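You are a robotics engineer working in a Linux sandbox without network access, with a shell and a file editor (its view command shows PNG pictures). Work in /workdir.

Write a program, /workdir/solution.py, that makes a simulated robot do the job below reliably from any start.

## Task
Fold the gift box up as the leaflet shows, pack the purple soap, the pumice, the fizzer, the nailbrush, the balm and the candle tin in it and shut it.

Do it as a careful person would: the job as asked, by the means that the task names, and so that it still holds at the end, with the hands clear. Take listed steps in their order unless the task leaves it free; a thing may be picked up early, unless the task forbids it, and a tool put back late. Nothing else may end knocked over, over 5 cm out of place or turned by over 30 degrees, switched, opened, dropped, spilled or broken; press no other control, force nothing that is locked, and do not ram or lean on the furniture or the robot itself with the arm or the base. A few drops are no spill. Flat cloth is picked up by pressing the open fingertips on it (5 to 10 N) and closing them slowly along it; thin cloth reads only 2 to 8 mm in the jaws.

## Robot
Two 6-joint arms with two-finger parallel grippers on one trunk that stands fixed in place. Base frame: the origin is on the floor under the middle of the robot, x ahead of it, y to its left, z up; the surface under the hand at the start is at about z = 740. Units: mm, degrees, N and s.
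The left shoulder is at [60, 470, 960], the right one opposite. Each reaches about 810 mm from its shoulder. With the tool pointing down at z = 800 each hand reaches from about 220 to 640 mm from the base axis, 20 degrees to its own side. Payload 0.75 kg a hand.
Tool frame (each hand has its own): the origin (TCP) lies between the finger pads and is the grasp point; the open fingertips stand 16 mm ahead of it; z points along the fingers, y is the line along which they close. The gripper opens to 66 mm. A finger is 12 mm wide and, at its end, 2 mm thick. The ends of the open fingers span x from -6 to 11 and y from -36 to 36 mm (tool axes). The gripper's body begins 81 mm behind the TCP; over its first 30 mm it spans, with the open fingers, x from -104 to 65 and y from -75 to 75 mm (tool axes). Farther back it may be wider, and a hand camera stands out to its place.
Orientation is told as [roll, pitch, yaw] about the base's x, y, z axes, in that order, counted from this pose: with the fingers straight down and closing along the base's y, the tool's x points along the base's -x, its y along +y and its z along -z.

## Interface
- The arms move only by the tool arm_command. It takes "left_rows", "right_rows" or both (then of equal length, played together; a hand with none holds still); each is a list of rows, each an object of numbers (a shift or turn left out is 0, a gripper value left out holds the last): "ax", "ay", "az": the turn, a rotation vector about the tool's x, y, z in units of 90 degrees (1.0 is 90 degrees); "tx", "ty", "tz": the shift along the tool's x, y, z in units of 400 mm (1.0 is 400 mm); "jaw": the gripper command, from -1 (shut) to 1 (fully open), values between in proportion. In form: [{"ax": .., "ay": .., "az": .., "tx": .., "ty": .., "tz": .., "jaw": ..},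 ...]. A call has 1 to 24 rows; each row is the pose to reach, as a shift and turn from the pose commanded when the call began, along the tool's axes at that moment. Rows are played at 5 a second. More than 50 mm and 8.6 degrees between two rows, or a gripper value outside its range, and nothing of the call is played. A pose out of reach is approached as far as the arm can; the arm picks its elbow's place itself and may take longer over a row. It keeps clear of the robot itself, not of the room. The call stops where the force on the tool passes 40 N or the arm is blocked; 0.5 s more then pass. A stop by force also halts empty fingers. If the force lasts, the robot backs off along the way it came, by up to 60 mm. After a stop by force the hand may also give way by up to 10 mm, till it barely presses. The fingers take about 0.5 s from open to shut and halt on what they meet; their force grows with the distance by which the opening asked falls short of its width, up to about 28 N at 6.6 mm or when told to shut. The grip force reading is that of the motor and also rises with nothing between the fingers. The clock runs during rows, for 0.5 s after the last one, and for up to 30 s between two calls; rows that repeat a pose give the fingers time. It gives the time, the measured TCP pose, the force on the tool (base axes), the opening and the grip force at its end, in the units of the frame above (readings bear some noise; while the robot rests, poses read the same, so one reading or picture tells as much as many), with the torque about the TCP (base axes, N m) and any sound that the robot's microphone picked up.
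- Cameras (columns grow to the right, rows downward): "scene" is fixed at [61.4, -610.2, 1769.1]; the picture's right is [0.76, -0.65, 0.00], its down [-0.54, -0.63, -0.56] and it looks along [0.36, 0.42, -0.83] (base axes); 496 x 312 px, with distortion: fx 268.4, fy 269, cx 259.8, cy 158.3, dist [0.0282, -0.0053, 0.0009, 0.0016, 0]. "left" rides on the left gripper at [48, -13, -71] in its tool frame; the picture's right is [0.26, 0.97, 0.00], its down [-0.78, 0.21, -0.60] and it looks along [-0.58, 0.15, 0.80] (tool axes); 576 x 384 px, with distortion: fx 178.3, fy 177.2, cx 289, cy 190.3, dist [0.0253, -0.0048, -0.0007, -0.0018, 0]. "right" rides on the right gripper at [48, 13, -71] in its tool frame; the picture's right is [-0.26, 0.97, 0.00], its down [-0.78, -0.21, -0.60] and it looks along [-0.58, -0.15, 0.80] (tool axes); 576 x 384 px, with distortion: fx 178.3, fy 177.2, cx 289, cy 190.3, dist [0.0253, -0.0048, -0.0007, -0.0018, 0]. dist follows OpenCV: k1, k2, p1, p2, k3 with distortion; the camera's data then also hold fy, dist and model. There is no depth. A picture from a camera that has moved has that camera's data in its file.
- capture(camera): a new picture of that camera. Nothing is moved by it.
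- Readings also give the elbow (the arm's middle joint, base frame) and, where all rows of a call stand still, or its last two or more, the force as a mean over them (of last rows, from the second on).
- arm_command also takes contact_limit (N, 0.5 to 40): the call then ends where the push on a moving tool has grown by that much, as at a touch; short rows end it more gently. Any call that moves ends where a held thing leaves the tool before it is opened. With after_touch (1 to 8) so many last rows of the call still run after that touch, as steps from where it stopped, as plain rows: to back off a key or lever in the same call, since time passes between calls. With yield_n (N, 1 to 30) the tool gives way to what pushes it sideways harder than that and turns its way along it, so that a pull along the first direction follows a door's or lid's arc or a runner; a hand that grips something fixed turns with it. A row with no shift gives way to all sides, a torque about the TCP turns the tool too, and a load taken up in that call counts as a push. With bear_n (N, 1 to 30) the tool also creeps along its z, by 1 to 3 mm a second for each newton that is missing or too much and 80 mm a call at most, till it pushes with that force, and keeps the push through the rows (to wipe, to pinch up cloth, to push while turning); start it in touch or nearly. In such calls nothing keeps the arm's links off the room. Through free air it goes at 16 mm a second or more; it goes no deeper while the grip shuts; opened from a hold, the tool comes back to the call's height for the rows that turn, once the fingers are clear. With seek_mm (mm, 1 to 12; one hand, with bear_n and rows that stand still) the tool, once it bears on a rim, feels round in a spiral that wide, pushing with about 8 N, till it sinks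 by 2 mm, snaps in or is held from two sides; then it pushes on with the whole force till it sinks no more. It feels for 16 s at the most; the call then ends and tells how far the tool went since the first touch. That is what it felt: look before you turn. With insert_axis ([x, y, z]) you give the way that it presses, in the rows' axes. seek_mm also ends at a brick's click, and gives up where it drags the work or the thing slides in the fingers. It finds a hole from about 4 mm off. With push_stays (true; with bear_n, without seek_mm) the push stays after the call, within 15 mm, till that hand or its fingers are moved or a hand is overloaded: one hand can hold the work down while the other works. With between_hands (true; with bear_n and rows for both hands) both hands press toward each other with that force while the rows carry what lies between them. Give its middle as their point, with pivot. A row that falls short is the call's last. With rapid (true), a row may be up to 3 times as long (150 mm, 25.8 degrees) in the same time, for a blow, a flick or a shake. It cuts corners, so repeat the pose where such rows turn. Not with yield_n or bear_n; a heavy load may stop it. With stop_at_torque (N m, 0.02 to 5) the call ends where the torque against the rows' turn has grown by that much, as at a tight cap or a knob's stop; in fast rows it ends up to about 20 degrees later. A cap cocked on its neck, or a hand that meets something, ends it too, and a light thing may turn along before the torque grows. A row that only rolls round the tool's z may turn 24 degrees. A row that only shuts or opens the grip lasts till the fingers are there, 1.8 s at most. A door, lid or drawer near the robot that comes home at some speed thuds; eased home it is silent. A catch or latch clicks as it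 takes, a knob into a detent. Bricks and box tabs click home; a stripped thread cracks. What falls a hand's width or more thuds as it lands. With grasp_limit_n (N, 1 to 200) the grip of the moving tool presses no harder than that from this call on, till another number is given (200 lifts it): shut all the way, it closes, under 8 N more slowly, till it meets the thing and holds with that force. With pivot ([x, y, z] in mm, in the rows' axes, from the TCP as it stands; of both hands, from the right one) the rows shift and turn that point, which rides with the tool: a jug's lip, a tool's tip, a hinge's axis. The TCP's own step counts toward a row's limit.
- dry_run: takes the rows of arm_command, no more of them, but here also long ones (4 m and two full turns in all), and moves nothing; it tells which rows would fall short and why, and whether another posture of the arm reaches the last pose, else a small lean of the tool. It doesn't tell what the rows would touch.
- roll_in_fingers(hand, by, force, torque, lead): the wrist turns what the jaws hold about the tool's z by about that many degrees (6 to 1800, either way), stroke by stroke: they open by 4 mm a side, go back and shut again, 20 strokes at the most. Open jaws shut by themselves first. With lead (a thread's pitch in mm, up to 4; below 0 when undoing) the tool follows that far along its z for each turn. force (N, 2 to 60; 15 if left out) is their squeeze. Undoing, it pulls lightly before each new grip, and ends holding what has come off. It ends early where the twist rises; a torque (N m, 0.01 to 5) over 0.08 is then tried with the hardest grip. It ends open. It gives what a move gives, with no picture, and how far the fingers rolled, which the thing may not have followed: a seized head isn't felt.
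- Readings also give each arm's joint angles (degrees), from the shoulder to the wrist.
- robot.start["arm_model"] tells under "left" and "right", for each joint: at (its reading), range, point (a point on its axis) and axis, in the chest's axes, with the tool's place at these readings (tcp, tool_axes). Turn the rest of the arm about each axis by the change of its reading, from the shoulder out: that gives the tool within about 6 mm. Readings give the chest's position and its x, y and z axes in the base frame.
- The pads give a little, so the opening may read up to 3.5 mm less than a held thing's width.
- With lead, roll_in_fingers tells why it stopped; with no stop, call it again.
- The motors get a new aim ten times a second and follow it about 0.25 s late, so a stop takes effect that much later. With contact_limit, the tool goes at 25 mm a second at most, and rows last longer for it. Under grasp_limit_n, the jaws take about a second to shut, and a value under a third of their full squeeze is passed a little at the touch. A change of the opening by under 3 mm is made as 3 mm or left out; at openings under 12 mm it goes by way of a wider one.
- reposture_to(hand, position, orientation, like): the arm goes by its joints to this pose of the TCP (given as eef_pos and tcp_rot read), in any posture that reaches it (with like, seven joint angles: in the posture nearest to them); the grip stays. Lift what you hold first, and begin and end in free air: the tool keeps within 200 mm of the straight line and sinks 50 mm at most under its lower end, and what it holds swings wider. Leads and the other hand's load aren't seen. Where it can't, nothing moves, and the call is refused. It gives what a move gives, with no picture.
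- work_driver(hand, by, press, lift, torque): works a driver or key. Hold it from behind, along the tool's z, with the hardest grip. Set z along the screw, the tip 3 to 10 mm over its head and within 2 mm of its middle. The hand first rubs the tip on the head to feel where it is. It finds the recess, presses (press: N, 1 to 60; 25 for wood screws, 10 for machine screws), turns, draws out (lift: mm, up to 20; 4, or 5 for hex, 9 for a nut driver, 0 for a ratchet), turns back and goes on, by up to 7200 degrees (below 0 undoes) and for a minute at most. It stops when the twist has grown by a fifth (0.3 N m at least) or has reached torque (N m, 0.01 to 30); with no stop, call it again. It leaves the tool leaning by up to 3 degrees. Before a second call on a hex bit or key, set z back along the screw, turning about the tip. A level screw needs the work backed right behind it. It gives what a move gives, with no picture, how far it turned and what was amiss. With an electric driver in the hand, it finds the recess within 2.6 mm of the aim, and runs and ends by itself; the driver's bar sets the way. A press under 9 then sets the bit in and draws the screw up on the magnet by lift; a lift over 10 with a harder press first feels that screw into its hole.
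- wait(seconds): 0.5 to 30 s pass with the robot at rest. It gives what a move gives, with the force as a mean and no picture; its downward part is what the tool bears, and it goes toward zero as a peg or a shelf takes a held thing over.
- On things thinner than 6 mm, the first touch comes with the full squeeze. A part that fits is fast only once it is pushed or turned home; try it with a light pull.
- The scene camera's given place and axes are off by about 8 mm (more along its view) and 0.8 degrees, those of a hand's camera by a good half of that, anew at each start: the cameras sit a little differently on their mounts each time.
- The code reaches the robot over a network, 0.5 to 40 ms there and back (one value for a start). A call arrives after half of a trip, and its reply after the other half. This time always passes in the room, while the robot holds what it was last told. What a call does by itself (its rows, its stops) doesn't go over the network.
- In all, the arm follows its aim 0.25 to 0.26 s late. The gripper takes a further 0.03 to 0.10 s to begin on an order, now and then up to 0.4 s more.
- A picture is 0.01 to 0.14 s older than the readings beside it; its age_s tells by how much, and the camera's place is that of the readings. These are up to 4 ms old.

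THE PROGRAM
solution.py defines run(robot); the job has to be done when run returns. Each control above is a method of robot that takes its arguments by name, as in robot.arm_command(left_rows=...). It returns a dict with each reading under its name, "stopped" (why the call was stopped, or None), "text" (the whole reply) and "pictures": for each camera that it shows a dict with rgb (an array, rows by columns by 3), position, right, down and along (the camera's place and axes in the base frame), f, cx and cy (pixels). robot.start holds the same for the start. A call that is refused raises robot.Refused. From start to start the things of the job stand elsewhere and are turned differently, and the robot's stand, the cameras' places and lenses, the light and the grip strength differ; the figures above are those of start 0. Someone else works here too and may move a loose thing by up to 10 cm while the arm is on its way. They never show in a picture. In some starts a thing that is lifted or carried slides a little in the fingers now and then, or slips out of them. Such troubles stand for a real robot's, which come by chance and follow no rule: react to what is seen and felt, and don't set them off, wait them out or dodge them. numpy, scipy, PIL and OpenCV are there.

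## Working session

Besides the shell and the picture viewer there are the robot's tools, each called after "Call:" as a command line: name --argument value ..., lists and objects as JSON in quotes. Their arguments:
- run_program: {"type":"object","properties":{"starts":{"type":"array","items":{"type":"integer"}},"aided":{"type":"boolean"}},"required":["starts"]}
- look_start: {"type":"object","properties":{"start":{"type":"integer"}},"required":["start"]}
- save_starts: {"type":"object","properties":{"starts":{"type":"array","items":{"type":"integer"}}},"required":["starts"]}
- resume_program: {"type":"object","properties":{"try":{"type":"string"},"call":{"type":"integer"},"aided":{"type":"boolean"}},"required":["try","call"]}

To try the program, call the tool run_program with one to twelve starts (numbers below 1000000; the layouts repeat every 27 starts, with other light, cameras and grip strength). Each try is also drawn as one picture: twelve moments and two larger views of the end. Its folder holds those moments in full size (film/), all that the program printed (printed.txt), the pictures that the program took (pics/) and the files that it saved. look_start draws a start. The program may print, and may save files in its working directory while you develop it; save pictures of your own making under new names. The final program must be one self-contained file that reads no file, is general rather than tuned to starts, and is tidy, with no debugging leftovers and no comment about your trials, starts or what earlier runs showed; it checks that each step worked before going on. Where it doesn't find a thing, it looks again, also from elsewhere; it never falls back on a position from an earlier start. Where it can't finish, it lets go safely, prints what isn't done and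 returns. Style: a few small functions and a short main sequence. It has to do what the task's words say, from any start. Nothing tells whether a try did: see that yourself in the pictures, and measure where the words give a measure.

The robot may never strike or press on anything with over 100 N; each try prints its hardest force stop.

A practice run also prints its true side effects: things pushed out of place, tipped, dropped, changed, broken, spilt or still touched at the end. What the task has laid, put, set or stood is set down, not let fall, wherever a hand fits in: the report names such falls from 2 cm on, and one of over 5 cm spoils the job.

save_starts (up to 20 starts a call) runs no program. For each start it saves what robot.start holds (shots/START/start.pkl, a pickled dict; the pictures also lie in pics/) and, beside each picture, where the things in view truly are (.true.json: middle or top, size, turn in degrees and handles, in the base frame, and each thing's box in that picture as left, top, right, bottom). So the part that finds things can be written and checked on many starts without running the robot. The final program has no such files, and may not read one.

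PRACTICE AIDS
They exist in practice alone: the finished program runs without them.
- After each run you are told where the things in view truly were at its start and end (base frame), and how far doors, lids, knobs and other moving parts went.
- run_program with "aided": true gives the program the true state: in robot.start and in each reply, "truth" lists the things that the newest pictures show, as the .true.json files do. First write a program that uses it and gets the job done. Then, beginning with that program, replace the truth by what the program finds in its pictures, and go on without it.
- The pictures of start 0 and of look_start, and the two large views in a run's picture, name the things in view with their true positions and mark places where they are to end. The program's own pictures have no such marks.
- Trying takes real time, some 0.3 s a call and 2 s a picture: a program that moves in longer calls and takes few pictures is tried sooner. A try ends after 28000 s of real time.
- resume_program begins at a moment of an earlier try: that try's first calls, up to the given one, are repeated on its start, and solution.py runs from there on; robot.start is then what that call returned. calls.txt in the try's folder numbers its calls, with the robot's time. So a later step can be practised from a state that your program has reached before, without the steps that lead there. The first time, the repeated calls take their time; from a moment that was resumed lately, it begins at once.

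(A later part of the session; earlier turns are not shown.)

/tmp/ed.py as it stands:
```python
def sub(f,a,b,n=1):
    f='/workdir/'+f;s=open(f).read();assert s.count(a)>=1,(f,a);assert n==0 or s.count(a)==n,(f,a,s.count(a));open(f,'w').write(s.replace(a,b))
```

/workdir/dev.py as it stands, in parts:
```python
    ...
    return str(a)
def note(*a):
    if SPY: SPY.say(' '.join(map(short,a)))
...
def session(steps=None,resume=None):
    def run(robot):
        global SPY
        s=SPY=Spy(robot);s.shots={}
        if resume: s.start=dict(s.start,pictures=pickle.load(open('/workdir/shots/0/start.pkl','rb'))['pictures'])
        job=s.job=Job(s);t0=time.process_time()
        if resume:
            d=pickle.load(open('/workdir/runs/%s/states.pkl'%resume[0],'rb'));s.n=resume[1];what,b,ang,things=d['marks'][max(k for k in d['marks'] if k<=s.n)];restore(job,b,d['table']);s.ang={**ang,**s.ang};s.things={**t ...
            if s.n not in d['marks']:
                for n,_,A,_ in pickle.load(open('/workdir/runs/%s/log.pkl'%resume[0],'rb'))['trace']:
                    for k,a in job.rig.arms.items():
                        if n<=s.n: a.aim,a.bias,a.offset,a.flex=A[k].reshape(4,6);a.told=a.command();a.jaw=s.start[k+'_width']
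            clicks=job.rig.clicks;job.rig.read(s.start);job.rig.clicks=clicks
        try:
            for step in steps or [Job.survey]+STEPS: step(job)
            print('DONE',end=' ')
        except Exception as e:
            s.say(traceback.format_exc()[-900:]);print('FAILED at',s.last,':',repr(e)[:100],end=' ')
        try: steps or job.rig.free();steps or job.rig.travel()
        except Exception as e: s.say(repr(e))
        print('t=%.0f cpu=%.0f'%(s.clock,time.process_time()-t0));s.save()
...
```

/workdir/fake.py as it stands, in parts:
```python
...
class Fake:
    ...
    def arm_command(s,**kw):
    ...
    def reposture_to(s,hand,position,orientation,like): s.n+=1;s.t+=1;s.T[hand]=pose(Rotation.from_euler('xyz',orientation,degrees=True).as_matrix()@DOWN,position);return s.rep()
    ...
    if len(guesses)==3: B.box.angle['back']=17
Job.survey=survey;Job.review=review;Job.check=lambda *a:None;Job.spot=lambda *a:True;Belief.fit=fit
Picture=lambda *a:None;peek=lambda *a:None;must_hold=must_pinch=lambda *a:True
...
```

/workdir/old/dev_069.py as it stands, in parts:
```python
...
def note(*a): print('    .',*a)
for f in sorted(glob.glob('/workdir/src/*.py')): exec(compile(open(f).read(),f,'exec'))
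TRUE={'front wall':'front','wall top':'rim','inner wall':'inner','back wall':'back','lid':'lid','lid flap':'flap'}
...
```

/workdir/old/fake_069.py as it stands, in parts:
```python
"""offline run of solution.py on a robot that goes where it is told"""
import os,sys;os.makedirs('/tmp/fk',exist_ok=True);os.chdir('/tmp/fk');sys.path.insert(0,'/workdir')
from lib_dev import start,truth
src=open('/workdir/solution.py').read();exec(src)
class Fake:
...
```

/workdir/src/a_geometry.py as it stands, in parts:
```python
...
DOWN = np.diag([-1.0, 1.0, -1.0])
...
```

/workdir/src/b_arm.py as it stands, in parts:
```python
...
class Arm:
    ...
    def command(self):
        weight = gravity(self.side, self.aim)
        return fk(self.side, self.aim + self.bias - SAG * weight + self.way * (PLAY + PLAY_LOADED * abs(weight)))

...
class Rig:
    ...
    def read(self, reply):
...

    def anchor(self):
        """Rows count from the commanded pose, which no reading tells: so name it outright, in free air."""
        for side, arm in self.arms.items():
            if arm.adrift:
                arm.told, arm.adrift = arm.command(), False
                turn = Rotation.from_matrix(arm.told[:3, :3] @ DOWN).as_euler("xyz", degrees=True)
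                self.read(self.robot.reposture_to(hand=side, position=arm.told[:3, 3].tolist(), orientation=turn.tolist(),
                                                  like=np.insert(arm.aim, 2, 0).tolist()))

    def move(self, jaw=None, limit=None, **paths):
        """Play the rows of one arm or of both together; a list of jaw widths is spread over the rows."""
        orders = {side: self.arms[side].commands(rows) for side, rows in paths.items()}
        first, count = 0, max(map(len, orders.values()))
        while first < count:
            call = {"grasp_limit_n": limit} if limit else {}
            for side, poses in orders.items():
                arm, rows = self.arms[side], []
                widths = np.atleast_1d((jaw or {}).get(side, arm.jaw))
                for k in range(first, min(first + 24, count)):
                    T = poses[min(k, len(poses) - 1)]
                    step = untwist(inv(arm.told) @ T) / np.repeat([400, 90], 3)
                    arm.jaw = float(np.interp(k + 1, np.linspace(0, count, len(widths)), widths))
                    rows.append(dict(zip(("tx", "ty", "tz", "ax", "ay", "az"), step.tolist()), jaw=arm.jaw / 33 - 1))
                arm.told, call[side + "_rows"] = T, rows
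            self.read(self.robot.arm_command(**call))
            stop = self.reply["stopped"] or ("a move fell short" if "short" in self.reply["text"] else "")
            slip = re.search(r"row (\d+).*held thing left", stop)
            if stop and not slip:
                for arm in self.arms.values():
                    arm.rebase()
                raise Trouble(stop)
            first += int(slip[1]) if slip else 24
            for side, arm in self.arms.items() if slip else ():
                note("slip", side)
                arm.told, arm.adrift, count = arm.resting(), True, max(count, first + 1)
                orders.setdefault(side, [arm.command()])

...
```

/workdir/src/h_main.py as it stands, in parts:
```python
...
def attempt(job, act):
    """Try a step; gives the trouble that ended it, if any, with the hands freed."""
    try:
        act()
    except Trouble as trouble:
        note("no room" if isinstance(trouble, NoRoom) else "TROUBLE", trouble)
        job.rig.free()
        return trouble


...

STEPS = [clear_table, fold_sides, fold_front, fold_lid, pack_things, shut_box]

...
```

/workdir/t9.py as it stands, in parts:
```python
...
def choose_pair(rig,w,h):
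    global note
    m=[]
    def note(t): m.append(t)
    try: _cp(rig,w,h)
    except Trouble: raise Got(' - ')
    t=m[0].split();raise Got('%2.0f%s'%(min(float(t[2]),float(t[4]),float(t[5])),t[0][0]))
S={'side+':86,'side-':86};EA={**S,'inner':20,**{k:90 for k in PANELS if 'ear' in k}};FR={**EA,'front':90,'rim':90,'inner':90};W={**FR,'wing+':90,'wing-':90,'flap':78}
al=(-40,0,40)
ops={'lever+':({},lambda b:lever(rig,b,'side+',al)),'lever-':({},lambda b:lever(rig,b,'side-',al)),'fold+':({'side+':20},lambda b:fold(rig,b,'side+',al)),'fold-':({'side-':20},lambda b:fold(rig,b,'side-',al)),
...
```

```bash
cd /workdir; cat runs/075_start98/log.txt | cut -c1-220
```

```text
 142  187 == prise up a side | box (494,59,155) 
 142  187 no room no hand gets there
 145  190 fit review #1 l BAD (0, 1) err(3,1,-1)
 148  194 fit review #2 l ok (58, 1) err(3,0,-1)
 148  194 score ((16,left),(12,right))
 153  208 fit check #3 l ok (53, 1) err(3,-1,-0)
 156  211 peek pressed #4 (489,59,156)  | left p[-3. 53.  3.] e[ 1.7 -0.8 -0.2] L[ -3.2   1.5 -13.9] w66.0
 158  214 peek slid #5 (434,72,163)  | left p[11. 54.  4.] e[ -9.2 -11.8   0.5] L[  3.7   0.7 -10.6] w66.0
 161  217 fit review #6 l ok (72, 6) err(3,-1,0)
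 161  217 == prise up a side | box (435,70,163) 
 161  217 score ((6,left),(-4,right))
 166  231 fit check #7 l ok (62, 1) err(5,-1,-0) s+=1~1.6/0
 173  246 lever side+ left (-30,-24,1) level 3.8 lean 48 w 47.6 drift -4.4 trim 0.0
 174  248 slip left
 174  248 slip right
 179  256 fit review #8 l ok (59, 1) err(5,0,-0)
```

```bash
cd /workdir; ls runs | head -20; ls v | head -30; ls runs/004*/pics | head -30
```

```text
003_start9
004_start0
005_start0
005_start23
006_start0
006_start5
007_start0
008_start0
009_start0
010_start0
011_start0
012_start0
013_start0
014_start0
015_start0
016_start0
017_start0
018_start0
019_start0
020_start0
a.png
b.png
c.png
mean.png
000_left.json
000_left.png
000_right.json
000_right.png
000_scene.json
000_scene.png
002_left.json
002_left.png
004_left.json
004_left.png
007_left.json
007_left.png
009_left.json
009_left.png
013_right.json
013_right.png
015_right.json
015_right.png
016_scene.json
016_scene.png
```

```bash
cd /workdir; ls -d runs/00[0-4]*; ls runs/00[1-3]*/pics | head -60; python3 - <<'E'
import cv2,glob,numpy as np
fs=sorted(glob.glob('/workdir/runs/004_start0/pics/*.png'))[3:]
ims=[cv2.resize(cv2.imread(f),(432,288)) for f in fs]
while len(ims)%3: ims.append(ims[0]*0)
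cv2.imwrite('/workdir/v/a.png',np.vstack([np.hstack(ims[i:i+3]) for i in range(0,len(ims),3)]));print(fs)
E
```

```text
runs/003_start9
runs/004_start0
000_left.json
000_left.png
000_right.json
000_right.png
000_scene.json
000_scene.png
['/workdir/runs/004_start0/pics/002_left.png', '/workdir/runs/004_start0/pics/004_left.png', '/workdir/runs/004_start0/pics/007_left.png', '/workdir/runs/004_start0/pics/009_left.png', '/workdir/runs/004_start0/pics/013_right.png', '/workdir/runs/004_start0/pics/015_right.png', '/workdir/runs/004_start0/pics/016_scene.png']
```

View /workdir/v/a.png

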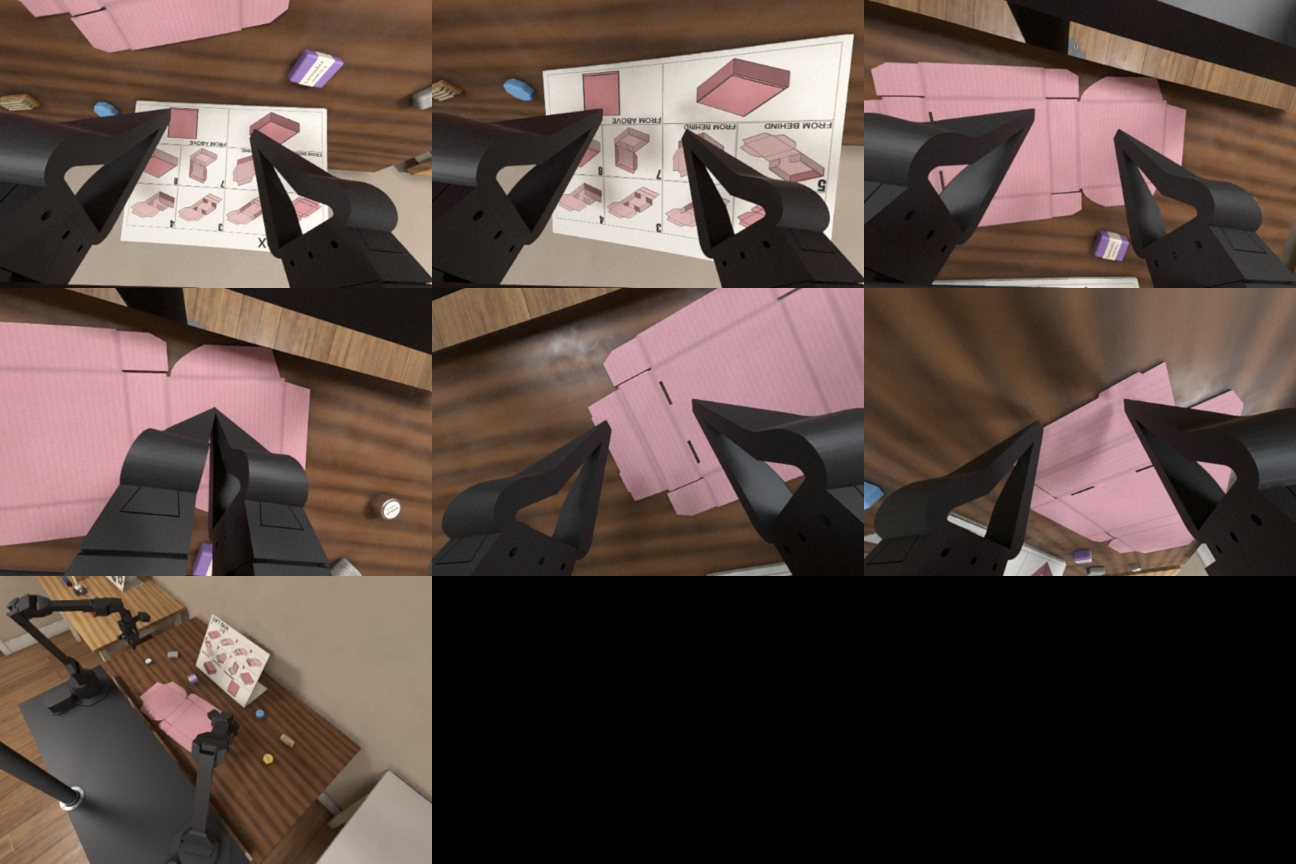

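```bash
cd /workdir; python3 - <<'E'
import cv2,glob,numpy as np
a=cv2.rotate(cv2.imread('/workdir/runs/004_start0/pics/004_left.png'),cv2.ROTATE_180)[30:345,10:440]
b=cv2.rotate(cv2.imread('/workdir/runs/004_start0/pics/002_left.png'),cv2.ROTATE_180)[40:260,110:430]
f=cv2.imread('/workdir/runs/074_start78/film/11_1398s.png');print(f.shape)
a=cv2.resize(a,None,fx=2,fy=2,interpolation=cv2.INTER_CUBIC);b=cv2.resize(b,(860,591),interpolation=cv2.INTER_CUBIC)
h,w=f.shape[:2];c=cv2.resize(f[int(.2*h):int(.6*h),int(.55*w):int(.82*w)],(700,630),interpolation=cv2.INTER_CUBIC)
out=np.zeros((1221,1560,3),np.uint8);out[:630,:860]=a;out[630:,:860]=b;out[:630,860:]=c
cv2.imwrite('/workdir/v/a.png',out)
E
```

```text
(400, 640, 3)
```

View /workdir/v/a.png

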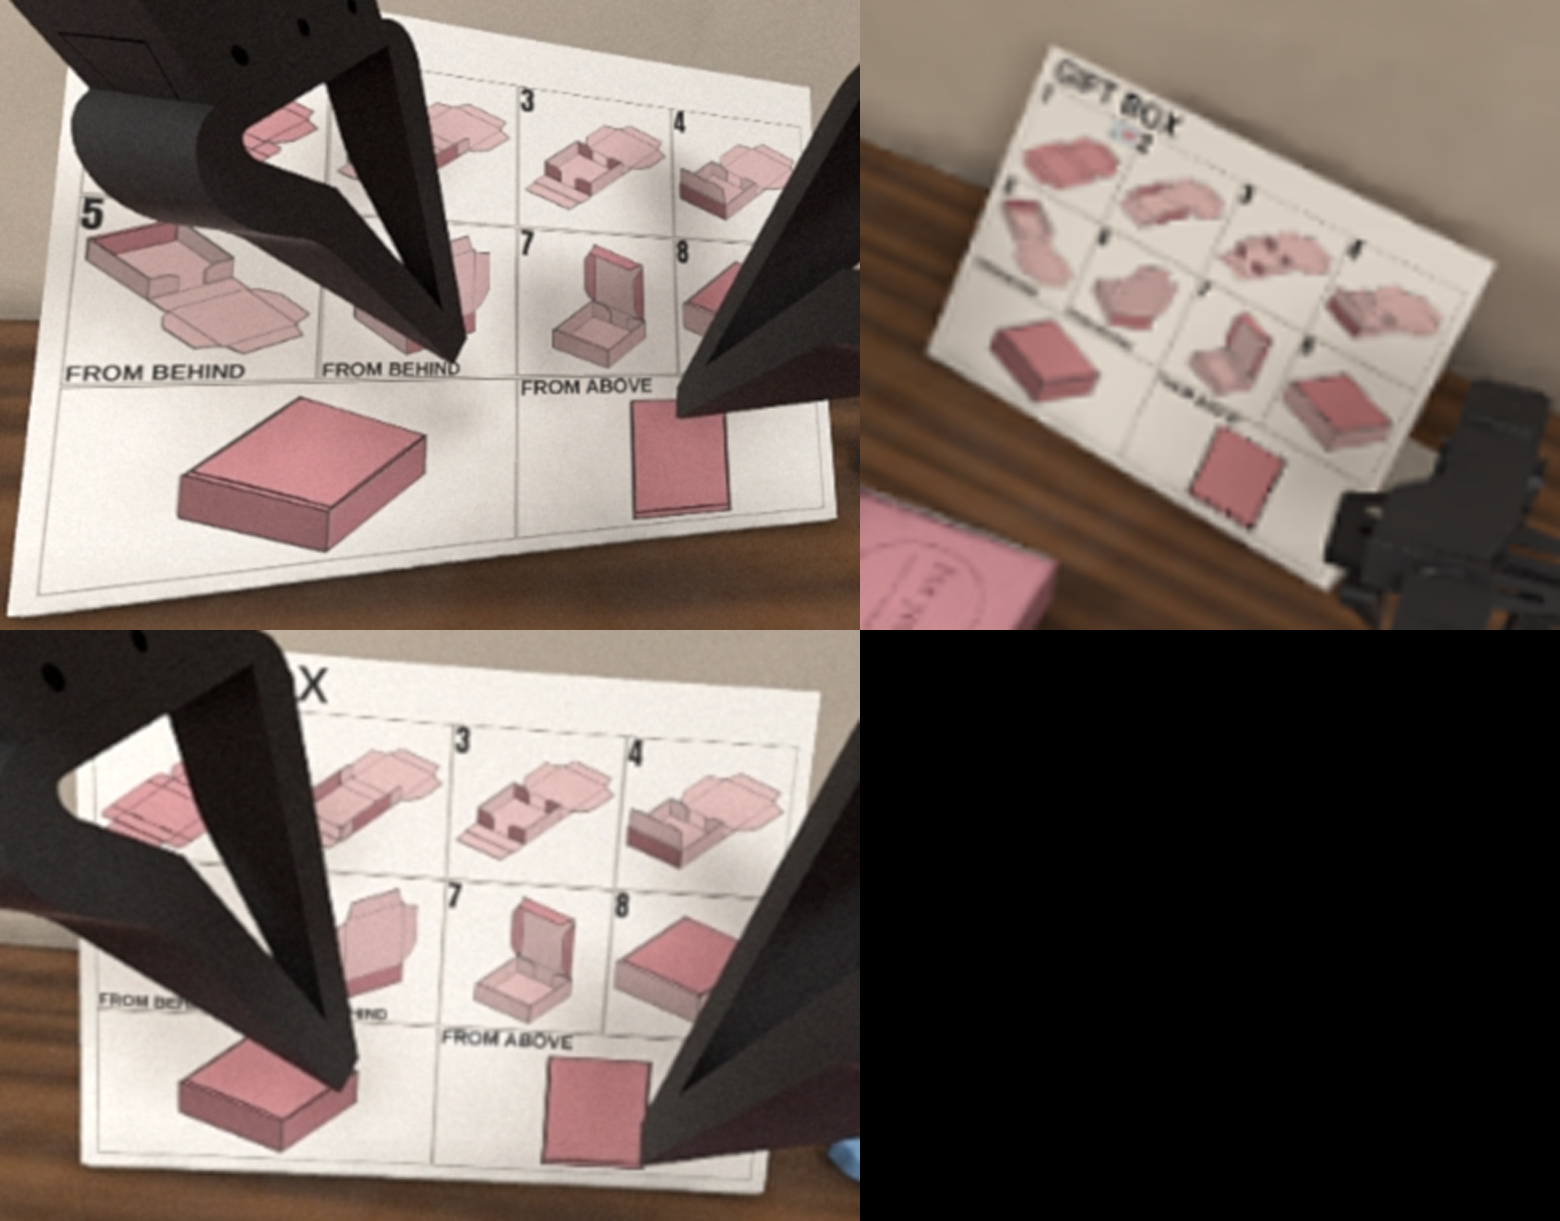

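```bash
cd /workdir; python3 - <<'E'
exec(open('/tmp/ed.py').read())
sub('src/b_arm.py','''    def anchor(self):
        """Rows count from the commanded pose, which no reading tells: so name it outright, in free air."""
        for side, arm in self.arms.items():
            if arm.adrift:
                arm.told, arm.adrift = arm.command(), False
                turn = Rotation.from_matrix(arm.told[:3, :3] @ DOWN).as_euler("xyz", degrees=True)
                self.read(self.robot.reposture_to(hand=side, position=arm.told[:3, 3].tolist(), orientation=turn.tolist(),
                                                  like=np.insert(arm.aim, 2, 0).tolist()))
''','''    def order(self, control, **arguments):
        """Use one of the robot's controls; gives why it was refused or stopped, if it was."""
        try:
            self.read(control(**arguments))
        except self.robot.Refused as refusal:
            return "refused: %s" % refusal
        return self.reply["stopped"]

    def anchor(self):
        """Rows count from the commanded pose, which no reading tells: so name it outright, in free air."""
        for side, arm in self.arms.items():
            T = arm.command()
            turn = Rotation.from_matrix(T[:3, :3] @ DOWN).as_euler("xyz", degrees=True)
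            if arm.adrift and not self.order(self.robot.reposture_to, hand=side, position=T[:3, 3].tolist(),
                                             orientation=turn.tolist(), like=np.insert(arm.aim, 2, 0).tolist()):
                arm.told, arm.adrift = T, False
''')
sub('src/b_arm.py','''            self.read(self.robot.arm_command(**call))
            stop = self.reply["stopped"] or ("a move fell short" if "short" in self.reply["text"] else "")
''','''            stop = self.order(self.robot.arm_command, **call) or ("a move fell short" if "short" in self.reply["text"] else "")
''')
sub('src/b_arm.py','''                except Trouble as trouble:
                    note("free", side, trouble)
''','''                except Trouble:
                    note("free", side, sys.exc_info()[1])
                    continue
''')
sub('src/h_main.py','''        note("no room" if isinstance(trouble, NoRoom) else "TROUBLE", trouble)
''','''        note("no room" if isinstance(trouble, NoRoom) else "TROUBLE", trouble)
        if not isinstance(trouble, NoRoom):
            print("Mishap:", trouble)
''')
s=open('/workdir/src/h_main.py').read()
s=s[:s.index('STEPS = [')]+'''STEPS = [Job.survey, clear_table, fold_sides, fold_front, fold_lid, pack_things, shut_box]


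def run(robot):
    job = Job(robot)
    for k, step in enumerate(STEPS):
        if all(attempt(job, lambda: step(job)) for _ in range(2)):
            print("Not done:", ", ".join(left.__name__.replace("_", " ") for left in STEPS[k:]))
            break
    attempt(job, job.rig.travel)
'''
open('/workdir/src/h_main.py','w').write(s)
sub('dev.py','steps or [Job.survey]+STEPS','steps or STEPS')
sub('dev.py','''def note(*a):''','''_print=print
def print(*a,**k):
    if not (a and a[0]=='Mishap:'): _print(*a,**k)
def note(*a):''')
sub('fake.py','Job.survey=survey;','STEPS[0]=Job.survey=survey;')
E
cat > build.py <<'E'
import glob,re,sys
text=''.join(open(f).read() for f in sorted(glob.glob('/workdir/src/*.py')))
text=''.join(l for l in text.splitlines(True) if not re.match(r'\s*(note\(|peek\(|mark\(|self\.last =)',l))
text=re.sub(r'\n+(# -{20,} )',r'\n\n\n\1',text)
compile(text,'solution.py','exec')
open(sys.argv[1] if sys.argv[1:] else '/workdir/solution.py','w').write(text)
print(len(text.splitlines()),'lines; longest',max(map(len,text.splitlines())))
E
python3 - <<'E'
s=open('/workdir/src/a_geometry.py').read()
if not s.startswith('"""'):
    s='''"""Fold up a mailer box, pack six things in it and shut it.

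The hand cameras keep a model of the box and of the arms' errors up to date. Every step is planned on that model,
with whichever hand has the most room, and is repeated until the pictures show it done.
"""
'''+s
open('/workdir/src/a_geometry.py','w').write(s)
E
python3 build.py; python3 -m pyflakes solution.py 2>&1 | head; grep -n "note\b\|peek\|mark(" solution.py; python3 fake.py 5 17 20; grep -c reposture runs/074_start61/calls.txt; grep reposture runs/074_start61/calls.txt | head -5
```

```text
1770 lines; longest 157
python3.13: No module named pyflakes
5 DONE t=1177 cpu=21
   carries: ['fold in the back ear+', 'roll the front wall', 'pack pumice'] parked 5
    577 1162 WARN GAP shut the lid ['order:223', 'shut_lid:445'] (16,)
17 DONE t=1158 cpu=23
   carries: ['fold in the back ear-', 'roll the front wall', 'pack candle tin'] parked 5
    574 1142 WARN GAP shut the lid ['order:223', 'shut_lid:445'] (18,)
20 DONE t=1123 cpu=17
   carries: ['fold in the back ear+', 'roll the front wall', 'pack pumice'] parked 3
    540 1107 WARN GAP shut the lid ['order:223', 'shut_lid:445'] (17,)
18
1 0.8 s reposture_to
2 1.5 s reposture_to
105 140.9 s reposture_to
106 141.6 s reposture_to
136 193.9 s reposture_to
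```

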